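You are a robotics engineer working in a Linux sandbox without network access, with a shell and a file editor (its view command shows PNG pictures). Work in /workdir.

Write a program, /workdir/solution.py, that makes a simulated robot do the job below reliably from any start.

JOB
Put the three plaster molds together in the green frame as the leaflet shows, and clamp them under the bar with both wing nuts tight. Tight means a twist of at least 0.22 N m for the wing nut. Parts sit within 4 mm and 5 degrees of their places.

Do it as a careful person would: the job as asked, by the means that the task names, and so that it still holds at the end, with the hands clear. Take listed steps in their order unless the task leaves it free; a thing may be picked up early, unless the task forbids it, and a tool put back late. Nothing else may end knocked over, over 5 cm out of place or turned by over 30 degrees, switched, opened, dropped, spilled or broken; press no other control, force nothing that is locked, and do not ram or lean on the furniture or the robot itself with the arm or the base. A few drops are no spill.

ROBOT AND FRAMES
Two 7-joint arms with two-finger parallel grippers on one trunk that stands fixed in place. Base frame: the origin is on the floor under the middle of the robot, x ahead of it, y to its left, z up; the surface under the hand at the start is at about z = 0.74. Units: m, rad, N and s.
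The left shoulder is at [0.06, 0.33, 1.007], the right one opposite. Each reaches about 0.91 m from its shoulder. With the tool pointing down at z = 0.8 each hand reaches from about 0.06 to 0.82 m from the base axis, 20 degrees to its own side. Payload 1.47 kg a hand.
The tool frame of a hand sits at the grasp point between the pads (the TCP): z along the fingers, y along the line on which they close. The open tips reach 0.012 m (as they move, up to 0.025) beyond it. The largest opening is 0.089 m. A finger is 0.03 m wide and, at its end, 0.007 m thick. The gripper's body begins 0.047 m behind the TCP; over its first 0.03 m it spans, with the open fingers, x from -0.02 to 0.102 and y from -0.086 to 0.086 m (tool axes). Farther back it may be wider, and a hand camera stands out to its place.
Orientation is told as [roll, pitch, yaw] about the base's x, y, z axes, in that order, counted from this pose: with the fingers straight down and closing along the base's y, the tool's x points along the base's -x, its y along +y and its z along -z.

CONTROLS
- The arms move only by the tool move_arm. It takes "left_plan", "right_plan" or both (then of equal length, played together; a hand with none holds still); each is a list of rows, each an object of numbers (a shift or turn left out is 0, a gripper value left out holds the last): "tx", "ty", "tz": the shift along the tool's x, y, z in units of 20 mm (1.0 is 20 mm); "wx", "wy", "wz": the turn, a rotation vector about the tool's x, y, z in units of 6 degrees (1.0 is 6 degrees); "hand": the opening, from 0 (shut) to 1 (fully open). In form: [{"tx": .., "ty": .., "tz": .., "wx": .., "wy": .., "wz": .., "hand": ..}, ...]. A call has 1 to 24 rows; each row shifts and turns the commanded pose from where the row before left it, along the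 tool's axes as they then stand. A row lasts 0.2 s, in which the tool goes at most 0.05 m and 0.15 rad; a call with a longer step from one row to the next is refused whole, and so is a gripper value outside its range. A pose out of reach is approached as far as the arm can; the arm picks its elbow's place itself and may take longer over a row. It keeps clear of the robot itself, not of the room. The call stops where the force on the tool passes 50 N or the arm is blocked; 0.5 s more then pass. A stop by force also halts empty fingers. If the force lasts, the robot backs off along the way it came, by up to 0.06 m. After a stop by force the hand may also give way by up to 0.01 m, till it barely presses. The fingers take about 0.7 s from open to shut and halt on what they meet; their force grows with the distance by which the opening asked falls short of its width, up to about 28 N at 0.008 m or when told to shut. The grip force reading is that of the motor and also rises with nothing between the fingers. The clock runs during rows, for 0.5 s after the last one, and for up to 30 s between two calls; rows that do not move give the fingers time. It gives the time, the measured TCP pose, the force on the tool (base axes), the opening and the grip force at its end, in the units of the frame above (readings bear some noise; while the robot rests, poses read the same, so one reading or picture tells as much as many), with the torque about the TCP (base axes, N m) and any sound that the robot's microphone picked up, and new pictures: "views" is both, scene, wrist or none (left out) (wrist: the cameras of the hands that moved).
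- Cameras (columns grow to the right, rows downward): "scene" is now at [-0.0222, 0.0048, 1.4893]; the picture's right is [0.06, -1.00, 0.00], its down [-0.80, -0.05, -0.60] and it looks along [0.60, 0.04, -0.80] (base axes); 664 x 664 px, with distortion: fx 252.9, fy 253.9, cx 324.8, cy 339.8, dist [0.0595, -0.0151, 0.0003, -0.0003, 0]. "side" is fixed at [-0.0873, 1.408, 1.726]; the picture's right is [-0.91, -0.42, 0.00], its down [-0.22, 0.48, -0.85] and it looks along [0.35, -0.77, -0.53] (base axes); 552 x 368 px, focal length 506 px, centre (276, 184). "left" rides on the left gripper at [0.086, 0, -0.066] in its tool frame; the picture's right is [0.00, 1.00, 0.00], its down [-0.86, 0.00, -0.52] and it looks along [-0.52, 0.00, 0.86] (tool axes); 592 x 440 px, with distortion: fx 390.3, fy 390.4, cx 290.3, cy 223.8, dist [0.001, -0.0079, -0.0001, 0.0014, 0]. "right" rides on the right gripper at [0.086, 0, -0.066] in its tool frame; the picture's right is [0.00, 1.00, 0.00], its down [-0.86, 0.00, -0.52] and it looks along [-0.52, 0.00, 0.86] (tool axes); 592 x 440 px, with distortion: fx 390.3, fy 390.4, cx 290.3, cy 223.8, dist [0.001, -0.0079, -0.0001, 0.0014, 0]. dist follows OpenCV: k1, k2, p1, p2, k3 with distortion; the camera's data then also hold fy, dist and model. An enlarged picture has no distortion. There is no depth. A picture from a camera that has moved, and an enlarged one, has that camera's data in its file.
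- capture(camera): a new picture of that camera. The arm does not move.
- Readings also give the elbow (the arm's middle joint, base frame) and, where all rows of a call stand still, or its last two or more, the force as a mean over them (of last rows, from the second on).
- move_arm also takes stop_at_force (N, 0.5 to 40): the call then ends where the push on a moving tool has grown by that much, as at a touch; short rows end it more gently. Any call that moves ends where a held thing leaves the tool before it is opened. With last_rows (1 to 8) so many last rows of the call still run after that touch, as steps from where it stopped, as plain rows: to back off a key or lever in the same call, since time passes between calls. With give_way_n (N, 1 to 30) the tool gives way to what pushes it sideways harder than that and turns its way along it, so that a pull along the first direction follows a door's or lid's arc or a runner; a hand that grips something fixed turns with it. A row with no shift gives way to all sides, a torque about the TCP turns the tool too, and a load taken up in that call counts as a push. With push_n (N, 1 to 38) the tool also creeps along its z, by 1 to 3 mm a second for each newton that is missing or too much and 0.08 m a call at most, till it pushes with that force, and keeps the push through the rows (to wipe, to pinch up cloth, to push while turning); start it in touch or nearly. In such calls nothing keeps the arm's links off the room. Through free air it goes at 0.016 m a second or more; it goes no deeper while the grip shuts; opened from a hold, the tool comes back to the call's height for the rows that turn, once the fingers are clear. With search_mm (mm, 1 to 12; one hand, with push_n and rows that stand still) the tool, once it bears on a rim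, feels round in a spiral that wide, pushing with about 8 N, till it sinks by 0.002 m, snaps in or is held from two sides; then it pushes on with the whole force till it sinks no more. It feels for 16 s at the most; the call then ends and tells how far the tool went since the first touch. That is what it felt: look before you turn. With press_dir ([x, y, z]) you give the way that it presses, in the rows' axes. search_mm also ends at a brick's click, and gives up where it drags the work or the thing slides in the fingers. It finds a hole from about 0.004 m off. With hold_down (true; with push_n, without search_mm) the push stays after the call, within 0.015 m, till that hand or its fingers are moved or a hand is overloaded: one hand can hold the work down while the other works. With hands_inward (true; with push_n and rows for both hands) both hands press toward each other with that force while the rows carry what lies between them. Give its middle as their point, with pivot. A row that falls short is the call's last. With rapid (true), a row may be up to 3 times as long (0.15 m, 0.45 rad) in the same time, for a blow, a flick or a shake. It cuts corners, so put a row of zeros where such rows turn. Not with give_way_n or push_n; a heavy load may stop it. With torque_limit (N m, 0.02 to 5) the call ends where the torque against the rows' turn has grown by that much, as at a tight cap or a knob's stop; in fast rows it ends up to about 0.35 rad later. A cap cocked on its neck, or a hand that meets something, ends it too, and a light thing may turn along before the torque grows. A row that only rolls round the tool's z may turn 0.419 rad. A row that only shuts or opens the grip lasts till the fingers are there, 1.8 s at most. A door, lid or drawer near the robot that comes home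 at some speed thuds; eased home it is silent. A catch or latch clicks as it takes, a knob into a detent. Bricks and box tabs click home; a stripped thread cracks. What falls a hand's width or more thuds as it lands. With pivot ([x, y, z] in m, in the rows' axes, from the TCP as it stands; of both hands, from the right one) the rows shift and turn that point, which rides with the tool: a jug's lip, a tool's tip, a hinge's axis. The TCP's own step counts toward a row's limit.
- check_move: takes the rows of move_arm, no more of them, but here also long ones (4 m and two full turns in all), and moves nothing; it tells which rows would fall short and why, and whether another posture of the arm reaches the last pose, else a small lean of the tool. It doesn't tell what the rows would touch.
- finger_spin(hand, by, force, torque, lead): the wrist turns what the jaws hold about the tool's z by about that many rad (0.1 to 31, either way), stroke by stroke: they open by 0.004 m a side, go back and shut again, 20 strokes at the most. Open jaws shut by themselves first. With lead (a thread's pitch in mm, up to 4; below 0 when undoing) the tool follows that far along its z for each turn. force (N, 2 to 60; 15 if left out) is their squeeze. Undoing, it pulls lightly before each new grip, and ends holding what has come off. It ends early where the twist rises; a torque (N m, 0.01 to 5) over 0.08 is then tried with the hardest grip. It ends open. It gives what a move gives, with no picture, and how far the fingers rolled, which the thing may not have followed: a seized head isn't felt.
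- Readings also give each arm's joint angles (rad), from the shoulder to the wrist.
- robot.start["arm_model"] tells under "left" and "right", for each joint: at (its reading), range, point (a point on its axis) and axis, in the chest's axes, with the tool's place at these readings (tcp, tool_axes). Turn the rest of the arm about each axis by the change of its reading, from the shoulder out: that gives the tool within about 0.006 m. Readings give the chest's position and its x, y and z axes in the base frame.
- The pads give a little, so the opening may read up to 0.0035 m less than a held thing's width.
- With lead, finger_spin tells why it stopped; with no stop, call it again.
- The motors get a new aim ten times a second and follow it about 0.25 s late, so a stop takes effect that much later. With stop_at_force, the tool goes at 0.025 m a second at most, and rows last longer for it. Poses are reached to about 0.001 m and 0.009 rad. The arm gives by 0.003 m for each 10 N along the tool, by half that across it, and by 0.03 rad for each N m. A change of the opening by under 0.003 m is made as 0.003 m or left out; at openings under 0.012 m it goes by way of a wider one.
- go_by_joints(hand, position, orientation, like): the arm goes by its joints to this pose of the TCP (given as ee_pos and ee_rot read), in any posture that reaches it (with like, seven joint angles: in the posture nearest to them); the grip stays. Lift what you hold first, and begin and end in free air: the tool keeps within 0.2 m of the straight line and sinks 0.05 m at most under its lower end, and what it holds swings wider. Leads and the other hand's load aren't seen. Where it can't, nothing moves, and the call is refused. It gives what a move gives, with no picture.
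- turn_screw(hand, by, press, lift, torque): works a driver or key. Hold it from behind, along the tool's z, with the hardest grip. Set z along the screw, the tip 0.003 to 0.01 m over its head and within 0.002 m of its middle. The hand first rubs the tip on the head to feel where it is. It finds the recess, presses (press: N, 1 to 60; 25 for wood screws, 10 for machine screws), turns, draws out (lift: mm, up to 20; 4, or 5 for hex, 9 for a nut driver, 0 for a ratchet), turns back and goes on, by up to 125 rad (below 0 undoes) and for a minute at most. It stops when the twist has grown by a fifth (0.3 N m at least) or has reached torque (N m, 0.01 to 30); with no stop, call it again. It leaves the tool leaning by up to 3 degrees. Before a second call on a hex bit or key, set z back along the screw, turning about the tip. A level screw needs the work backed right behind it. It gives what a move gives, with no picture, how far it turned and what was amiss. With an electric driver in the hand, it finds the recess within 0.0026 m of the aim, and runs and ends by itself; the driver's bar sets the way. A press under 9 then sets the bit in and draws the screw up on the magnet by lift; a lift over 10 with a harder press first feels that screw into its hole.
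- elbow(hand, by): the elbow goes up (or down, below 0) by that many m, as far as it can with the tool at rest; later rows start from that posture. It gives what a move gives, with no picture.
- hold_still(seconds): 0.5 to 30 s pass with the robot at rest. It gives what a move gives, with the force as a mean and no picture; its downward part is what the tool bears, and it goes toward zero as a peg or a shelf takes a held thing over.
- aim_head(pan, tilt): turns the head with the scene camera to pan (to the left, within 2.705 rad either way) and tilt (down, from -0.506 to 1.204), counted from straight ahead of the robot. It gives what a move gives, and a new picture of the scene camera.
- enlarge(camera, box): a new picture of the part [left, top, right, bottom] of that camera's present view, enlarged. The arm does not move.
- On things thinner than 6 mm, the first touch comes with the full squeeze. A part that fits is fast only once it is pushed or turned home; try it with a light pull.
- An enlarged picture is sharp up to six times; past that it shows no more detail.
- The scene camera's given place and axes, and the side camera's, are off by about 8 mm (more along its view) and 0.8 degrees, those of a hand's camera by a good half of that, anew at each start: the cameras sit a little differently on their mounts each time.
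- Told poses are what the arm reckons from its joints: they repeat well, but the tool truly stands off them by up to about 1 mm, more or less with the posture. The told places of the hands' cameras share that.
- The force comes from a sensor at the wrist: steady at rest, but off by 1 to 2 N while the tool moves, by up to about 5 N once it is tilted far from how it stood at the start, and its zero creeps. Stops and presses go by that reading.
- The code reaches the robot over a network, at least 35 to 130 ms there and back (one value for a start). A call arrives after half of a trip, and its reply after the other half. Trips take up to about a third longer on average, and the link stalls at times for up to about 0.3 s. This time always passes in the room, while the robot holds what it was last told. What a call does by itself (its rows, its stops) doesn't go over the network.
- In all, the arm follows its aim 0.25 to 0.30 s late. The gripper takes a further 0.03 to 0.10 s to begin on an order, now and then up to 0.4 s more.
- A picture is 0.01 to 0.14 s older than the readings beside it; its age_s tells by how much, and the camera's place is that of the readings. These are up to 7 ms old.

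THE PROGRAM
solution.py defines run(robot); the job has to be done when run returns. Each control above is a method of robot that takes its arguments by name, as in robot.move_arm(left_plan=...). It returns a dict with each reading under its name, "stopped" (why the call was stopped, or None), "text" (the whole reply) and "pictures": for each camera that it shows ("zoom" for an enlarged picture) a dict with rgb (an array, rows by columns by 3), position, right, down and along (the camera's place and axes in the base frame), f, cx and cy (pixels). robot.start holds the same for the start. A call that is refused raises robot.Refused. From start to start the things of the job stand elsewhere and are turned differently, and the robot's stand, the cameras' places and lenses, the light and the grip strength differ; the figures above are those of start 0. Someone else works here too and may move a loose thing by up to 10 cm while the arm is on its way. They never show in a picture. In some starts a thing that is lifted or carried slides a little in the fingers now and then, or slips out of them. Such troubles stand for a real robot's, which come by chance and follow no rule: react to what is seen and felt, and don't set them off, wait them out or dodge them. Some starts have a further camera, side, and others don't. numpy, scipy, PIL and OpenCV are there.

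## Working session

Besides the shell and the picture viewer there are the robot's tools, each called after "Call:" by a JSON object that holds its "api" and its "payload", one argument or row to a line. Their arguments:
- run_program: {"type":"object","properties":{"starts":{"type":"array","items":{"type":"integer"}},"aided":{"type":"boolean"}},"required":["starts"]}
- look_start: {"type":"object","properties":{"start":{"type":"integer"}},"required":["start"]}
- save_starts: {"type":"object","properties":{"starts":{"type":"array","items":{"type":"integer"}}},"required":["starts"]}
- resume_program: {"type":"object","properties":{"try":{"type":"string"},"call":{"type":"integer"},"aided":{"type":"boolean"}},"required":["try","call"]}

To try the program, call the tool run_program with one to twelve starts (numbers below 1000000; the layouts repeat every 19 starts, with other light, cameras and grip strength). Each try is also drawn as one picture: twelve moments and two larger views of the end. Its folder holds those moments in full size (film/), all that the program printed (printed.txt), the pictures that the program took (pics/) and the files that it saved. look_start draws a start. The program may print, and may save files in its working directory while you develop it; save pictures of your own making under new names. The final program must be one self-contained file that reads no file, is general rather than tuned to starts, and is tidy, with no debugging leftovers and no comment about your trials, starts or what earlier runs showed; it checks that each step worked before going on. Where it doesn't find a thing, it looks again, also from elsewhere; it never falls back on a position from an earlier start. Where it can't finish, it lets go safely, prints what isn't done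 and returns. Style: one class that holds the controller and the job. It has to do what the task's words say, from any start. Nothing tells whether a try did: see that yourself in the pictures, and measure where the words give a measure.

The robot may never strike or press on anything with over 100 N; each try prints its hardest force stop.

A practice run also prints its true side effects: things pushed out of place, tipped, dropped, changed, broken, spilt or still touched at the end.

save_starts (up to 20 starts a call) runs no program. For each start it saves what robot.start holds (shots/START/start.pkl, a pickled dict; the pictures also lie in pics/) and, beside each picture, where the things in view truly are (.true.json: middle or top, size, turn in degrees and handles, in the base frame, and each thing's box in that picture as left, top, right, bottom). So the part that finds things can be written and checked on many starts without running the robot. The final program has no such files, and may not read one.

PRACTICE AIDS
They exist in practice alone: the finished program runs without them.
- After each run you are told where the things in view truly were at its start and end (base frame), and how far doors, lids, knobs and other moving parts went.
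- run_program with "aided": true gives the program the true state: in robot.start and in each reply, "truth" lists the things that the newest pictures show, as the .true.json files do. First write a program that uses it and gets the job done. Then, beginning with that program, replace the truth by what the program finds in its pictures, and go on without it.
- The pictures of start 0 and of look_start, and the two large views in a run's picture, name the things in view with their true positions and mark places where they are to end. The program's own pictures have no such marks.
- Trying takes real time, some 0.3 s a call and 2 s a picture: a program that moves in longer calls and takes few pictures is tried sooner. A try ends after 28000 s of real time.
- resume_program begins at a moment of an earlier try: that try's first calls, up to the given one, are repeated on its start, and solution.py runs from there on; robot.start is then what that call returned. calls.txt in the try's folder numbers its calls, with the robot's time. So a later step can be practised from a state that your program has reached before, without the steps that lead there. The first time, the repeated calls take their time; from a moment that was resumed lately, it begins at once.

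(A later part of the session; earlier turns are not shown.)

View /tmp/m.png

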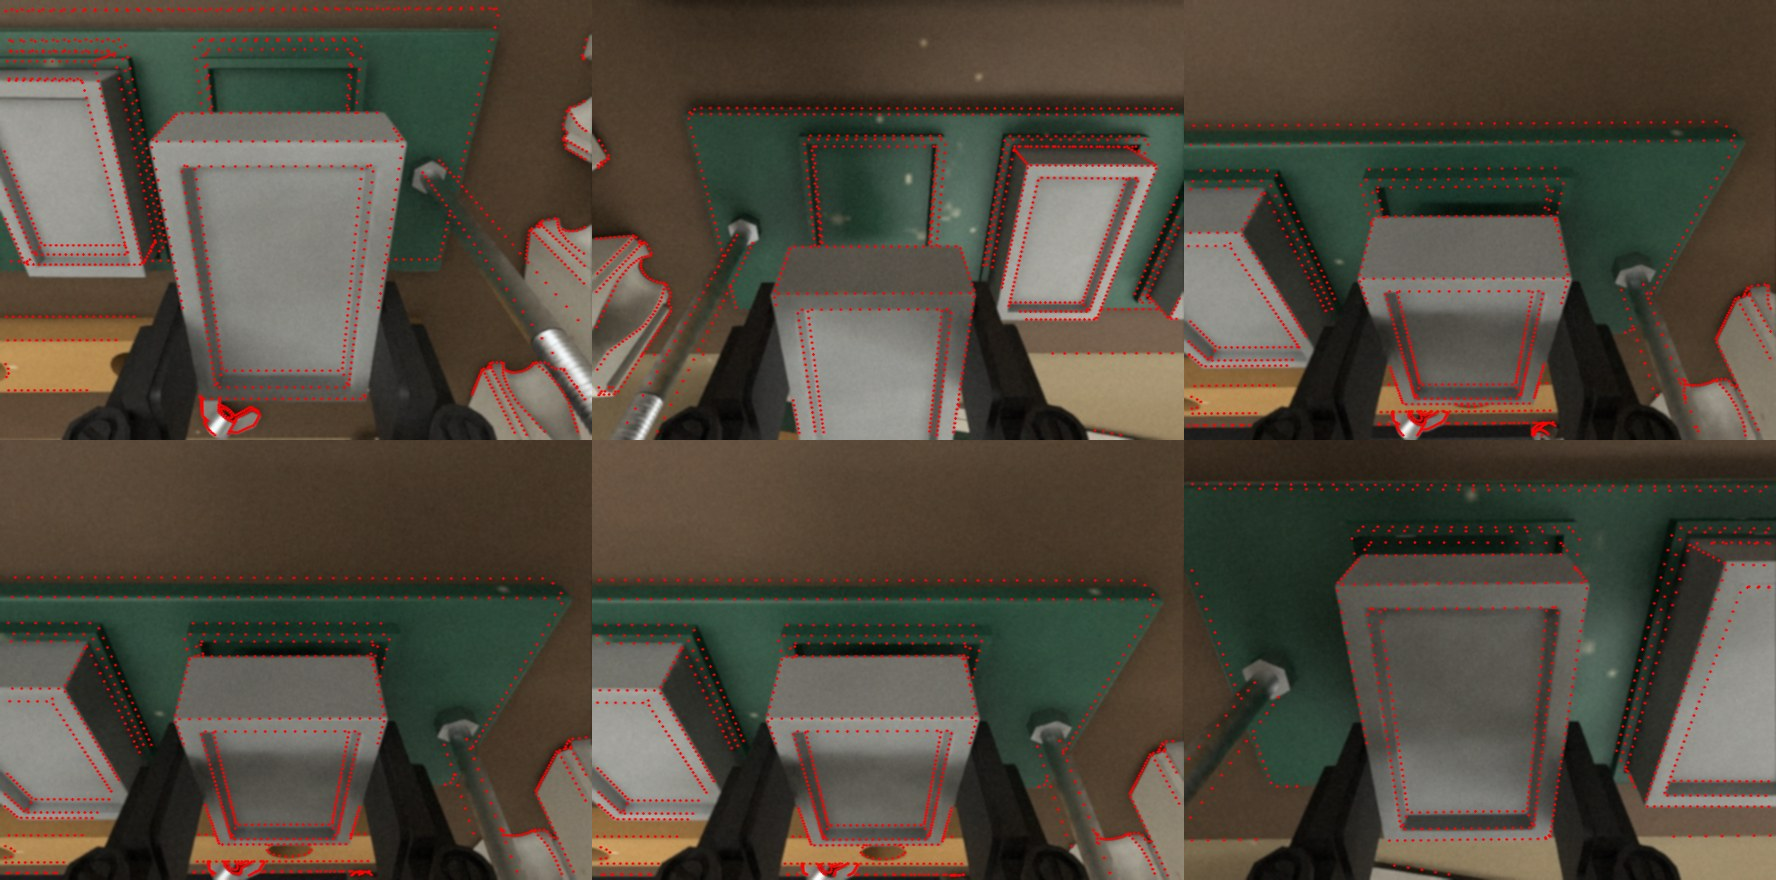

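```bash
cd /workdir/runs/015_start2 && python3 -c "
from PIL import Image
Image.open('g018.jpg').resize((1776,1320),Image.LANCZOS).save('/tmp/m.png')"; cat /workdir/dev/data.py
```

```text
import sys,json,glob,pickle,time
sys.path.insert(0,'/workdir/dev')
from vis import *
from kin import *
from PIL import Image
cv2.setNumThreads(1)
np.set_printoptions(suppress=True,precision=2,linewidth=160)
CAM=pose(Rotation.from_matrix(np.array([[0,1,0],[-0.8561,0,-0.5167],[-0.5167,0,0.8561]]).T).as_matrix(),(0.086,0,-0.066))
def load(f,width=0.0888):
    j=json.load(open(f[:-4]+'.json')); j['rgb']=np.array(Image.open(f).convert('RGB'))
    hand='left' if 'left' in f else 'right' if 'right' in f else None
    told=pose(Rotation.from_matrix(np.c_[j['right'],j['down'],j['along']]).as_matrix(),j['position'])
    v=make_view(j,hand,told@inverse(CAM),width); v.name=f; return v
RUNS={int(d.split('start')[1]):d for d in glob.glob('/workdir/runs/01[012]_start*')}
def survey(s): return [load(f) for f in sorted(glob.glob(RUNS[s]+'/pics/*.png')) if '/000_' not in f and 'scene' not in f]
KIND={'mold frame':'frame','clamp bar':'bar','mold foot':'foot','mold half':'half','mold collar':'collar','wing nut':'nut'}
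def truth(s):
    th={}
    for c in ['scene','left','right','side']:
        try: d=json.load(open(f'/workdir/shots/{s%19}/pics/000_{c}.true.json'))
        except: continue
        for t in d['things']: th[(t['name'],tuple(t['centre']))]=t
    out=[(KIND[t['name']],np.array(t['centre']),t['yaw'],t['tilt']) for t in th.values() if t['name'] in KIND]
    bar=[o for o in out if o[0]=='bar'][0]
    return [o for o in out if o[0]!='frame']+[('frame',bar[1]+(0.12,0,-0.009),-90,0)]
def overlay(v,things,sc=1,col=(255,0,0)):
    im=cv2.resize(np.clip(v.image,0,255).astype(np.uint8),None,fx=sc,fy=sc,interpolation=cv2.INTER_CUBIC)
    for t in things:
        for u in (edges_in(v,t,things)[1]+0.5)*sc-0.5:
            cv2.circle(im,(int(u[0]*16),int(u[1]*16)),10,col,-1,cv2.LINE_AA,4)
    return im
def tile(ims,out,cols=4,maxw=1900):
    h=max(i.shape[0] for i in ims); w=max(i.shape[1] for i in ims)
    ims=[np.pad(i,((0,h-i.shape[0]),(0,w-i.shape[1]),(0,0))) for i in ims]
    while len(ims)%cols: ims.append(ims[0]*0)
    M=Image.fromarray(np.vstack([np.hstack(ims[i:i+cols]) for i in range(0,len(ims),cols)]))
    if M.width>maxw: M=M.resize((maxw,int(M.height*maxw/M.width)),Image.LANCZOS)
    M.save(out)
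def crop(v,things,p,r=0.05,size=300,dots=True):
    u=project(v,np.array(p))[0]; d=np.linalg.norm(v.pose[:3,3]-p); rp=v.f*r/d; sc=size/2/rp
    A=np.array([[sc,0,size/2-sc*u[0]],[0,sc,size/2-sc*u[1]]]); im=cv2.warpAffine(np.clip(v.image,0,255).astype(np.uint8),A,(size,size),flags=cv2.INTER_CUBIC)
    for t in things if dots else ():
        for q in edges_in(v,t,things)[1]@A[:,:2].T+A[:,2]:
            cv2.circle(im,(int(q[0]*16),int(q[1]*16)),12,(255,0,0),-1,cv2.LINE_AA,4)
    return im
def show(t): return f"{t.kind:6} {t.pose[:3,3]*1000} yaw {np.degrees(np.arctan2(t.pose[1,0],t.pose[0,0])):.1f} up {t.pose[2,:3]} tilt {np.degrees(np.arccos(np.clip(t.pose[2,2],-1,1))):.1f}"
import builtins
builtins.LOG=lambda *a: None
builtins.SAVE=lambda *a: None
builtins.show=show
import re
def glances(run):
    """(name, view, scene, subject, log line) for the saved glances of a run."""
    pics=[(f[:-5]+'.png',json.load(open(f))) for f in glob.glob(run+'/pics/*.json') if re.search(r'_(left|right)\.json',f)]
    pics.sort(key=lambda p:int(p[0].split('/')[-1].split('_')[0]))
    L=open(run+'/log.txt').read().split('\n'); out={}; k=0
    for i,l in enumerate(L):
        if l.startswith('  saved'):
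            n=l.split()[1]; told,vp,fp,th=pickle.load(open(f'{run}/{n}.pkl','rb'))
            while np.linalg.norm(np.array(pics[k][1]['position'])-told[:3,3])>1e-4: k+=1
            line=[x for x in L[max(0,i-4):i] if x.startswith('  glance')][-1]; p=np.array(eval(re.search(r'\[.*?\]',line).group()))/1000
            out[n]=Record(file=pics[k][0],vp=vp,fp=fp,th=th,subject=int(np.argmin([np.linalg.norm(q[:3,3]-p) for _,q in th])),line=line); k+=1
    return out
def open_glance(g,width=0.06):
    v=load(g.file,width); v.pose=g.vp; v.fingers[0].pose=g.fp
    sc=[thing(k,p) for k,p in g.th]
    return v,sc,sc[g.subject]
```

View /tmp/m.png

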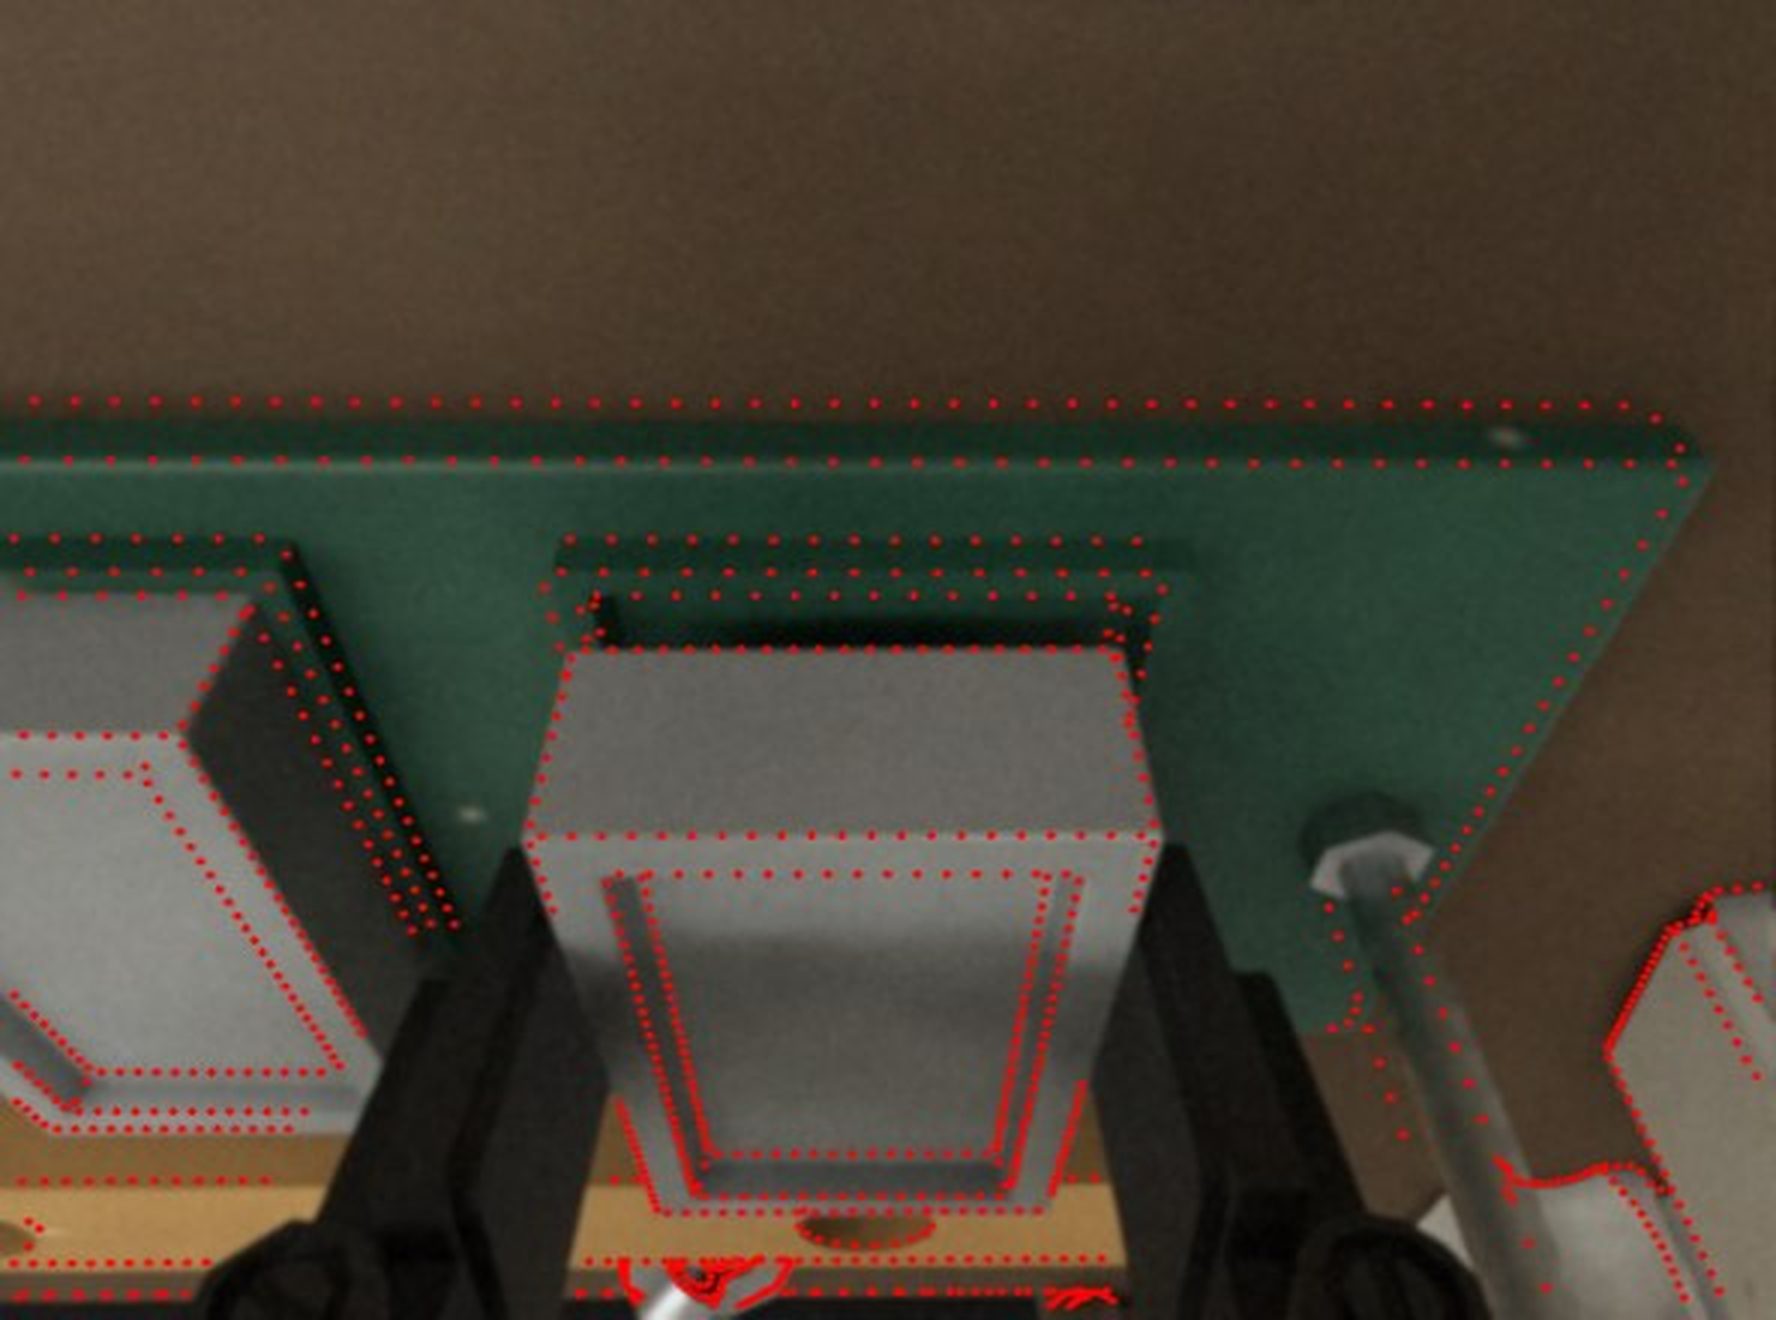

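```bash
cd /workdir/dev && ./lg ../runs/015_start2 | grep -v "  stop stopped\|depths" | sed -n 125,330p | cut -c1-150
```

```text
  g036  half [481.1, -38.4, 812.0] yaw -89.2 tilt 0.0 e0.89 c1.00 l0.62 moved [-1.9 -0.7  0.3 -0.1  0.1  1.3] dz 1.4
  misfit [1.3 0.  0.8]
MOVE half [489.6, 354.3, 785.0] yaw 14.7 tilt 0.0 left final 0.9 w 0.052  lean 0 0 to [0.482 0.138 0.812] t 515.5
  g037  half [488.9, 353.5, 785.0] yaw 14.8 tilt 0.0 e0.89 c0.98 l0.62 moved [-0.7 -0.7 -0.   0.   0.   0.1] dz 0.9
  width 0.0521 0.052 [ 0.  -0.1  0. ]
  g038 held half [487.7, 137.1, 825.9] yaw -86.8 tilt 0.7 e0.91 c0.97 l0.27 moved [ 2.3 -0.7  0.   0.2 -0.4  3. ] dz 1.7
  g039 held half [486.1, 138.4, 824.0] yaw -89.0 tilt 0.4 e0.81 c0.97 l0.27 moved [-0.3 -0.1  0.  -0.4  0.   0.4] dz 1.1
  poised [ 0.6 -0.1 -0.1 -0.1  0.1 -0.3]
  height [ 1.2 -0.3  4.7 -0.   0.1  0.2]
  height [ 0.8 -0.3  4.7  0.   0.  -0.2]
  g040 held half [483.2, 138.6, 823.7] yaw -89.0 tilt 0.3 e0.75 c0.97 l0.27 moved [ 0.5 -0.2  0.  -0.2 -0.1  0.9] dz 1.3
  poised [ 0.4 -0.2 -0.3 -0.1 -0.2  0.2]
  height [ 0.8  0.1  4.4  0.4  0.4 -0.2]
  height [ 0.9  0.2  4.5  0.2  0.  -0.2]
  g041 held half [482.4, 138.6, 824.3] yaw -90.5 tilt 0.3 e0.70 c0.97 l0.31 moved [-0.5  0.3  0.   0.1 -0.4 -0.6] dz 0.5
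  poised [ 0.2 -0.3 -0.5 -0.2 -0.4  0.4]
  height [ 0.8 -1.   4.5  0.   0.4 -0. ]
  height [ 0.6 -1.1  4.5  0.4 -0.1  0.1]
  g042 held half [482.4, 138.0, 823.9] yaw -90.3 tilt 0.4 e0.71 c0.97 l0.27 moved [-0.6  0.1  0.  -0.   0.2 -0.7] dz 1.0
  poised [ 0.2  0.5 -0.2 -0.2 -0.  -0.1]
  height [ 0.5  1.1  5.1 -0.  -0.  -0.1]
  height [ 0.3  0.9  5.   0.2 -0.   0.4]
  g043 held half [483.6, 139.7, 823.2] yaw -88.4 tilt 0.6 e0.83 c0.96 l0.27 moved [ 0.7 -0.2  0.  -0.2  0.5  0.8] dz 1.4
  poised [ 0.1 -0.1 -0.1 -0.1  0.1 -0.1]
  height [ 1.8 -0.2  4.8 -0.1 -0.1  0. ]
  height [ 1.9 -0.1  4.8 -0.1 -0.1 -0.1]
  g044 held half [484.3, 139.1, 823.9] yaw -89.8 tilt 0.8 e0.72 c0.96 l0.28 moved [-0.3 -0.2  0.   0.2 -0.8  0.1] dz 0.5
  poised [ 0.5 -0.1  0.  -0.3  0.2 -0.1]
  height [ 0.2 -0.   4.8  0.1  0.2 -0.1]
  height [-0.7  0.3  4.7 -0.  -0.2  0.1]
  aside [0.485 0.295 0.785]
  g045 held half [484.1, 293.8, 809.7] yaw -2.4 tilt 1.2 e0.66 c0.96 l0.27 moved [-0.6 -1.2  0.  -1.  -0.1 -2. ] dz 1.4
  down at [ 0.4 -0.5  0.1]
  g046  half [484.7, 293.9, 785.0] yaw -2.1 tilt 0.0 e0.89 c0.99 l0.62 moved [-0.8 -0.6 -0.1  0.1 -0.  -2.1] dz 1.1
  misfit [156.5  27.   87.8]
MOVE half [480.0, 47.4, 812.0] yaw -92.5 tilt 0.0 right final 0.3 w 0.052  lean 0 0 to [0.481 0.048 0.812] t 597.0
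  g047  half [481.6, 49.4, 812.0] yaw -91.9 tilt 0.0 e0.82 c1.00 l0.58 moved [ 1.6  2.1 -0.  -0.   0.   0.6] dz 1.8
  width 0.0521 0.052 [ 0.1 -0.4 -0.4]
  g048 held half [485.6, 48.2, 826.6] yaw -89.1 tilt 0.2 e0.93 c0.99 l0.36 moved [0.5 0.  0.  0.  0.2 0.1] dz 2.2
  poised [-0.4  0.4 -0.5 -0.1  0.2 -0.2]
  height [ 0.2  1.3 -0.1  0.   0.2  0.3]
  g049  half [481.1, 49.3, 812.0] yaw -88.5 tilt 0.0 e0.80 c1.00 l0.60 moved [-0.1  0.2  0.1 -0.  -0.2  0.1] dz 1.7
  misfit [1.3 0.  1.4]
MOVE half [484.7, 293.9, 785.0] yaw -2.1 tilt 0.0 left final 0.7 w 0.052  lean 0 0 to [0.482 0.139 0.812] t 635.9
  g050  half [484.5, 294.0, 785.0] yaw -2.2 tilt 0.0 e0.90 c0.99 l0.62 moved [-0.2  0.2 -0.  -0.   0.  -0.1] dz 1.1
  width 0.0521 0.052 [-0.2  0.4 -0.5]
  g051 held half [488.7, 138.0, 825.9] yaw -88.9 tilt 0.2 e0.97 c0.96 l0.27 moved [ 2.  -0.2 -0.   0.2  0.2  0.7] dz 2.0
  poised [-0.4  0.5 -0.1  0.2  0.  -0.2]
  height [ 0.2  0.1  0.1 -0.3  0.2  0.3]
  g052  half [481.4, 138.9, 812.0] yaw -90.5 tilt 0.0 e0.84 c1.00 l0.62 moved [-1.1 -0.1 -0.1  0.3 -0.2 -1. ] dz 1.5
  misfit [0.6 0.  0.6]
MOVE half [300.0, -190.4, 785.0] yaw 89.7 tilt 0.0 left final 1.0 w 0.052  lean 0 0 to [0.439 0.049 0.812] t 677.8
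  g053  half [300.6, -190.0, 785.0] yaw 90.1 tilt 0.0 e0.90 c0.99 l0.61 moved [ 0.6  0.4 -0.   0.   0.   0.4] dz 1.0
  width 0.0521 0.052 [-0.2 -0.1 -0.4]
  g054 held half [434.6, 49.1, 887.3] yaw 91.8 tilt 0.4 e0.95 c0.99 l0.60 moved [ 0.1 -0.3  0.  -0.1  0.1  0.5] dz 1.1
  g055 held half [435.7, 49.5, 823.8] yaw 91.3 tilt 0.3 e0.93 c0.99 l0.32 moved [ 0.1 -0.1  0.  -0.1 -0.1  0. ] dz 1.1
  poised [-0.3 -0.1 -0.7  0.2 -0.2  0.1]
  height [ 0.1 -0.6  0.4  0.2 -0.2  0.1]
  g056  half [438.6, 49.0, 812.0] yaw 90.6 tilt 0.0 e0.83 c0.99 l0.43 moved [-1.2  0.3 -0.4 -0.2  0.2 -0.7] dz 1.7
  misfit [2.1 0.  0.6]
MOVE half [388.2, 284.7, 785.0] yaw 108.4 tilt 0.0 left final 1.5 w 0.052  lean 0 0 to [0.44  0.139 0.812] t 714.3
  g057  half [389.4, 285.2, 785.0] yaw 108.5 tilt 0.0 e0.91 c0.99 l0.56 moved [ 1.2  0.5 -0.  -0.   0.   0.1] dz 1.2
  width 0.0521 0.052 [0.4 0.1 0.2]
  g058 held half [435.8, 139.5, 888.7] yaw 89.6 tilt 0.1 e0.95 c0.99 l0.71 moved [ 0.5  0.1  0.   0.1  0.1 -0. ] dz 0.8
  g059 held half [436.2, 139.6, 824.2] yaw 89.7 tilt 0.1 e0.94 c0.99 l0.43 moved [ 0.8 -0.3 -0.   0.1 -0.1  0.1] dz 1.2
  poised [ 0.3  0.2  0.2 -0.1 -0.   0. ]
  height [ 0.7 -0.4  0.3  0.  -0.1  0. ]
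  g060  half [438.9, 138.9, 812.0] yaw 89.9 tilt 0.0 e0.84 c0.99 l0.42 moved [-1.7 -0.  -0.3 -0.   0.1  0.2] dz 1.6
  misfit [1.1 0.  0.2]
MOVE half [265.3, 242.6, 785.0] yaw -67.9 tilt 0.0 left final 3.2 w 0.052  lean 0 0 to [ 0.44  -0.039  0.812] t 748.6
  g061  half [266.3, 242.2, 785.0] yaw -67.9 tilt 0.0 e0.93 c0.95 l0.51 moved [ 0.9 -0.5  0.  -0.   0.  -0. ] dz 1.3
  width 0.0521 0.052 [-0.5  0.1 -0.4]
  g062 held half [437.5, -38.5, 888.5] yaw 91.4 tilt 0.1 e0.94 c0.99 l0.70 moved [ 0.9 -0.2  0.   0.   0.1  1.1] dz 1.7
  g063 held half [436.8, -36.2, 824.4] yaw 89.9 tilt 0.2 e0.94 c0.99 l0.41 moved [ 0.4 -0.5  0.  -0.1  0.  -0.4] dz 1.5
  aside [ 0.435 -0.195  0.785]
  g064 held half [436.2, -194.9, 811.1] yaw -0.6 tilt 0.3 e0.87 c0.48 l0.71 moved [ 0.8 -0.1  0.  -0.   0.1 -0.6] dz 1.3
  down at [-0.7 -0.9 -0.2]
  g065  half [434.3, -195.5, 785.0] yaw -0.4 tilt 0.0 e0.87 c0.78 l0.50 moved [-0.1  0.4  0.2  0.3  0.2 -0.3] dz 1.2
  misfit [159.3  27.   90. ]
MOVE half [434.3, -195.5, 785.0] yaw -0.4 tilt 0.0 left final 2.4 w 0.052  lean 0 0 to [ 0.44  -0.037  0.812] t 793.8
  g066  half [434.4, -195.4, 785.0] yaw -0.5 tilt 0.0 e0.83 c0.79 l0.50 moved [ 0.2  0.1 -0.   0.  -0.  -0.1] dz 1.2
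  width 0.0521 0.052 [-0.1  0.2 -0.6]
  g067 held half [436.5, -37.4, 888.2] yaw 89.7 tilt 0.2 e0.94 c0.99 l0.70 moved [ 0.5 -0.3  0.  -0.   0.1  0.3] dz 0.9
  g068 held half [436.0, -37.5, 823.3] yaw 89.7 tilt 0.2 e0.94 c0.99 l0.42 moved [-0.1 -0.4  0.  -0.   0.   0.1] dz 1.3
  poised [-0.1  0.3 -0.6  0.3 -0.3 -0.2]
  height [ 0.1  0.1  0.5 -0.1  0.1 -0.1]
  g069  half [439.0, -37.7, 812.0] yaw 88.7 tilt 0.0 e0.87 c0.99 l0.39 moved [-0.6  0.3 -0.5  0.1 -0.1 -0.6] dz 1.3
  misfit [1.5 0.  1.1]
MOVE collar [506.7, -360.3, 760.8] yaw 160.4 tilt 10.8 right final 1.1 w 0.052  lean 11 0 to [ 0.461 -0.038  0.853] t 827.6
  g070  collar [506.3, -359.5, 760.5] yaw 160.3 tilt 10.4 e0.97 c0.73 l0.44 moved [-0.4  0.8 -0.3 -0.5  0.3 -0.1] dz 0.7
  width 0.0521 0.052 [-0.4 -0.1 -0.2]
  g071 held collar [460.8, -38.2, 867.8] yaw -90.8 tilt 0.6 e0.96 c0.15 l0.34 moved [ 0.8  0.3  0.   0.1  0.3 -0. ] dz 0.6
  poised [ 0.2  0.5  0.2 -0.2 -0.2 -0.2]
  height [-0.1 -0.3 -0.7  0.2  0.3  0.3]
  g072  collar [461.3, -38.5, 853.0] yaw -90.4 tilt 0.0 e0.98 c0.57 l0.43 moved [ 0.8  0.1  0.7 -0.2 -0.3  0. ] dz -0.1
  misfit [1.6 0.  0.4]
MOVE collar [348.2, -282.4, 764.0] yaw 65.0 tilt 0.0 right final 1.8 w 0.052  lean 15 15 to [0.46  0.05  0.853] t 867.5
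  g073  collar [348.4, -282.0, 764.0] yaw 64.9 tilt 0.0 e0.95 c0.87 l0.49 moved [ 0.2  0.4  0.   0.   0.  -0.1] dz 0.1
  width 0.0521 0.052 [0.  0.3 0. ]
  g074 held collar [462.2, 50.2, 865.7] yaw -89.6 tilt 0.3 e0.89 c0.00 l0.38 moved [ 1.7  0.3  0.  -0.   0.2 -0.1] dz 0.6
  poised [-0.3  0.1 -0.6  0.1  0.3  0.1]
  height [ 0.6  0.  -0.1 -0.4 -0.1  0.1]
  g075  collar [461.0, 49.6, 853.0] yaw -89.2 tilt 0.0 e0.93 c0.00 l0.49 moved [-0.5 -0.   0.1  0.4  0.1 -0.1] dz 0.1
  misfit [1.3 0.  0.7]
MOVE collar [391.9, -367.1, 752.0] yaw 90.4 tilt 0.0 right final 4.0 w 0.052  lean 15 15 to [0.461 0.139 0.853] t 902.4
  g076  collar [391.2, -366.4, 752.0] yaw 90.3 tilt 0.0 e0.96 c0.97 l0.49 moved [-0.7  0.8  0.   0.  -0.  -0.2] dz -0.1
  width 0.0521 0.052 [0.3 0.  0.2]
  g077 held collar [462.1, 140.2, 866.2] yaw -90.1 tilt 0.2 e0.96 c0.02 l0.41 moved [ 1.6 -0.1  0.   0.2  0.2  0. ] dz 0.5
  poised [-0.1 -0.1 -0.6  0.2  0.  -0.2]
  off 3.6 0.47
  height [ 0.   0.4 -0.4 -0.2  0.   0.4]
  off 3.4 0.11
  g078  collar [460.4, 139.5, 853.0] yaw -89.7 tilt 0.0 e0.95 c0.03 l0.49 moved [-0.8  0.6  0.4  0.2 -0.  -0. ] dz -0.2
  misfit [1.1 0.  0.2]
MOVE bar [339.7, 49.4, 761.0] yaw -90.1 tilt 0.0 right final 0.8 w 0.044  lean 0 0 to [0.461 0.051 0.874] t 939.4
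  g079  bar [340.8, 49.8, 761.0] yaw -90.0 tilt 0.0 e0.99 c0.89 l0.80 moved [ 1.1  0.3  0.  -0.  -0.   0.1] dz 0.8
  width 0.0441 0.044 [ 0.4 -0.1 -0.6]
  g080 held bar [461.2, 50.9, 910.4] yaw -90.1 tilt 0.1 e0.97 c0.48 l0.32 moved [ 0.5 -0.1  0.  -0.1  0.  -0.1] dz 1.3
  poised [ 0.   0.3 -0.1 -0.1 -0.1  0.1]
  height [ 0.2  0.1 -0.3  0.1 -0.1 -0. ]
  g081  bar [460.5, 51.0, 874.0] yaw -89.5 tilt 0.0 e0.99 c0.75 l0.78 moved [-0.   0.   0.3 -0.1  0.1  0.2] dz 0.6
  misfit [0.6 0.  0.3]
MOVE nut [233.9, -103.2, 759.1] yaw -39.7 tilt 128.2 left park 7.6 w 0.046  lean 32 66 to [ 0.42  -0.195  0.767] t 969.6
  off 41.7 8.68
  off 41.8 8.55
LOOK FOR [ 0.234 -0.103  0.759] [] t 992.2
MOVE nut [278.3, 3.9, 759.2] yaw 46.6 tilt 119.2 right park 12.3 w 0.046  lean 1 1 to [0.33  0.18  0.759] t 1014.6
  g082  nut [277.9, 2.8, 759.2] yaw 47.1 tilt 120.6 e0.92 c0.94 l0.25 moved [-0.4 -1.1  0.   1.   1.   0.4] dz -0.5
  floor at -3.3 2.4
  width 0.046 0.046 [-0.5 -0.   0.8]
  g083 held nut [331.8, 179.8, 784.3] yaw -99.9 tilt 114.8 e0.86 c0.48 l0.23 moved [1.7 0.  0.  0.6 3.9 0.4] dz 0.4
  down at [ 0.6  0.3 -0.2]
  g084  nut [333.8, 181.7, 759.2] yaw -95.8 tilt 119.3 e0.61 c0.75 l0.22 moved [ 3.8  1.7 -0.  -1.2 -0.1  4.2] dz -0.3
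MOVE nut [333.8, 181.7, 759.2] yaw -95.8 tilt 119.3 right park 12.1 w 0.046  lean 1 1 to [0.335 0.18  0.759] t 1056.3
  g085  nut [332.9, 182.0, 759.2] yaw -95.9 tilt 120.1 e0.69 c0.79 l0.25 moved [-0.9  0.3  0.1  0.1 -0.8 -0.1] dz -2.0
  floor at -3.1 2.4
  width 0.0456 0.046 [0.1 0.3 0.5]
  g086 held nut [334.5, 180.0, 783.9] yaw -99.7 tilt 97.2 e0.70 c0.56 l0.22 moved [-0.1  0.2  0.   3.4 21.4  0.3] dz 0.5
  down at [1.8 0.4 3.9]
  g087  nut [340.2, 180.7, 759.2] yaw -100.6 tilt 117.9 e0.53 c0.65 l0.25 moved [ 5.2  0.7  0.1 -0.4  1.1 -0.6] dz -1.3
MOVE nut [340.2, 180.7, 759.2] yaw -100.6 tilt 117.9 right park 12.1 w 0.046  lean 2 1 to [0.335 0.18  0.759] t 1091.2
  g088  nut [337.0, 181.2, 759.2] yaw -103.5 tilt 118.1 e0.66 c0.75 l0.25 moved [-3.3  0.5 -0.   0.5 -0.2 -2.9] dz -1.9
  floor at -3.4 2.4
  width 0.0456 0.046 [-0.6 -0.3  0.7]
  g089 held nut [337.4, 179.5, 784.3] yaw -100.6 tilt 96.6 e0.64 c0.65 l0.22 moved [ 2.1 -0.8 -0.   3.9 21.9 -0.6] dz -0.5
  down at [ 2.6 -0.8  6.4]
  g090  nut [331.5, 181.6, 759.3] yaw -104.8 tilt 117.9 e0.55 c0.51 l0.24 moved [-3.5  1.6  0.1  0.9  0.9 -4.8] dz 0.0
MOVE nut [331.5, 181.6, 759.3] yaw -104.8 tilt 117.9 right park 12.0 w 0.046  lean 2 1 to [0.33  0.18  0.759] t 1125.3
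  g091  nut [331.7, 181.2, 759.4] yaw -109.1 tilt 119.3 e0.92 c0.86 l0.25 moved [ 0.1 -0.4  0.1  0.6 -1.7 -4.3] dz -1.3
  floor at -2.7 2.4
  width 0.046 0.046 [0.7 0.4 0.5]
  g092 held nut [330.7, 180.4, 784.0] yaw -100.4 tilt 114.1 e0.86 c0.45 l0.23 moved [ 0.6  0.3 -0.   1.   4.9 -0.3] dz -0.3
  down at [ 0.9 -0.3  0.4]
  g093  nut [330.9, 179.8, 759.4] yaw -99.8 tilt 121.6 e0.91 c0.79 l0.24 moved [ 0.9 -0.2  0.2  0.3 -2.6  0.2] dz -0.8
MOVE nut [330.9, 179.8, 759.4] yaw -99.8 tilt 121.6 right park 12.0 w 0.046  lean 2 1 to [0.33  0.18  0.759] t 1160.5
  g094  nut [330.6, 180.0, 759.6] yaw -99.7 tilt 122.7 e0.92 c0.90 l0.25 moved [-0.3  0.2  0.2 -0.  -1.2  0.1] dz -1.3
  floor at -2.7 2.4
  width 0.046 0.046 [ 0.1 -0.1  0.4]
  g095 held nut [330.2, 180.5, 784.2] yaw -100.9 tilt 111.1 e0.87 c0.47 l0.23 moved [ 0.5  0.6 -0.   1.8  7.9 -0.8] dz -0.9
  down at [1.  0.2 0.8]
  g096  nut [335.0, 177.7, 759.4] yaw -106.1 tilt 118.7 e0.65 c0.68 l0.22 moved [ 5.  -2.3  0.2  2.  -0.2 -6.1] dz -0.5
MOVE nut [335.0, 177.7, 759.4] yaw -106.1 tilt 118.7 right park 12.2 w 0.046  lean 2 1 to [0.335 0.18  0.759] t 1195.8
  g097  nut [333.7, 178.3, 759.6] yaw -104.4 tilt 118.4 e0.67 c0.79 l0.26 moved [-1.3  0.5  0.2  0.7  0.1  1.7] dz -1.3
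  floor at -3.0 2.4
  width 0.046 0.046 [ 0.4 -0.4  0.6]
  g098 held nut [336.9, 179.7, 783.7] yaw -100.6 tilt 97.5 e0.66 c0.58 l0.23 moved [ 1.9  0.1 -0.   4.  21.2 -0.6] dz -1.1
  down at [ 2.  -0.1  4.8]
  g099  nut [332.8, 181.7, 759.4] yaw -94.5 tilt 120.4 e0.79 c0.56 l0.23 moved [-2.2  1.7  0.2 -1.6 -1.2  5.5] dz -1.5
MOVE nut [332.8, 181.7, 759.4] yaw -94.5 tilt 120.4 right park 12.0 w 0.046  lean 1 1 to [0.335 0.18  0.759] t 1230.6
  g100  nut [332.1, 181.8, 759.5] yaw -93.9 tilt 121.9 e0.93 c0.88 l0.25 moved [-0.6  0.1  0.1  0.2 -1.5  0.6] dz -1.3
  floor at -3.4 2.4
  width 0.046 0.046 [0.8 0.1 0.9]
  g101 held nut [337.4, 179.6, 783.7] yaw -99.6 tilt 116.0 e0.76 c0.52 l0.23 moved [2.9 0.6 0.  0.6 2.9 0.6] dz -1.9
  down at [1.1 0.  0.9]
  g102  nut [336.7, 178.1, 759.3] yaw -106.2 tilt 117.7 e0.64 c0.61 l0.21 moved [ 1.7 -1.9  0.1  2.1  0.9 -6.2] dz -0.4
MOVE nut [336.7, 178.1, 759.3] yaw -106.2 tilt 117.7 right park 12.3 w 0.046  lean 3 1 to [0.335 0.18  0.759] t 1266.4
  g103  nut [335.9, 178.3, 759.5] yaw -104.7 tilt 114.1 e0.70 c0.70 l0.25 moved [-0.8  0.2  0.2  1.7  3.2  1.6] dz -0.8
  floor at -2.5 2.3
  width 0.046 0.046 [-0.8  0.6  0.3]
  g104 held nut [338.8, 179.8, 781.3] yaw -100.3 tilt 108.3 e0.67 c0.48 l0.23 moved [ 3.6  0.3 -2.8  2.  10.5 -0.1] dz 0.0
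  down at [ 1.2  0.3 -0.1]
  g105  nut [333.8, 179.3, 759.2] yaw -101.6 tilt 119.1 e0.66 c0.67 l0.21 moved [-1.2 -0.7 -0.   0.7 -0.2 -1.6] dz -0.7
MOVE nut [333.8, 179.3, 759.2] yaw -101.6 tilt 119.1 right park 12.0 w 0.046  lean 1 1 to [0.335 0.18  0.759] t 1301.4
  g106  nut [332.9, 180.2, 759.2] yaw -98.6 tilt 118.5 e0.70 c0.80 l0.25 moved [-0.9  0.9  0.1  1.   0.4  3. ] dz -2.1
  floor at -2.5 2.4
  width 0.0456 0.046 [ 0.4 -0.2  0.3]
  g107 held nut [336.4, 180.6, 784.0] yaw -101.8 tilt 99.0 e0.60 c0.49 l0.22 moved [ 1.   0.9 -0.   4.  19.4 -1.7] dz -0.4
  down at [1.9 1.  3.5]
  g108  nut [338.0, 179.1, 759.2] yaw -100.3 tilt 119.1 e0.56 c0.66 l0.23 moved [ 3.  -0.9  0.   1.3 -0.4 -0.3] dz 0.1
MOVE nut [338.0, 179.1, 759.2] yaw -100.3 tilt 119.1 right park 12.1 w 0.046  lean 2 1 to [0.335 0.18  0.759] t 1336.6
  g109  nut [335.5, 179.7, 759.3] yaw -96.4 tilt 118.1 e0.70 c0.78 l0.26 moved [-2.5  0.6  0.1  0.7  0.9  3.9] dz -1.9
  floor at -3.4 2.4
  width 0.0456 0.046 [ 0.2 -0.3  0.8]
  g110 held nut [336.1, 180.9, 783.9] yaw -101.1 tilt 96.3 e0.65 c0.61 l0.23 moved [ 0.7  0.7 -0.   4.4 22.4 -0.9] dz -0.5
  down at [2.5 0.4 4.8]
  g111  nut [333.2, 181.4, 759.5] yaw -93.2 tilt 120.2 e0.77 c0.53 l0.23 moved [-1.8  1.4  0.3 -1.8 -1.1  6.8] dz -2.0
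MOVE nut [333.2, 181.4, 759.5] yaw -93.2 tilt 120.2 right park 12.0 w 0.046  lean 2 1 to [0.335 0.18  0.759] t 1371.1
  g112  nut [332.6, 181.4, 759.6] yaw -92.5 tilt 121.4 e0.94 c0.90 l0.25 moved [-0.6  0.   0.1  0.1 -1.1  0.7] dz -1.4
  floor at -2.7 2.4
  width 0.046 0.046 [-0.1 -0.1  0.6]
  g113 held nut [335.5, 180.6, 783.8] yaw -101.2 tilt 113.9 e0.82 c0.48 l0.23 moved [ 0.3  0.7 -0.   1.2  5.  -1.1] dz -0.3
  down at [1.  0.5 1.4]
  g114  nut [339.8, 178.3, 759.2] yaw -104.1 tilt 118.7 e0.64 c0.62 l0.22 moved [ 4.8 -1.7  0.   1.3  0.  -4.1] dz -0.2
MOVE nut [339.8, 178.3, 759.2] yaw -104.1 tilt 118.7 right park 12.1 w 0.046  lean 2 1 to [0.335 0.18  0.759] t 1408.2
  g115  nut [338.9, 178.6, 759.4] yaw -102.8 tilt 119.4 e0.66 c0.80 l0.25 moved [-0.9  0.3  0.2  0.3 -0.8  1.3] dz -1.3
  floor at -2.8 2.4
```

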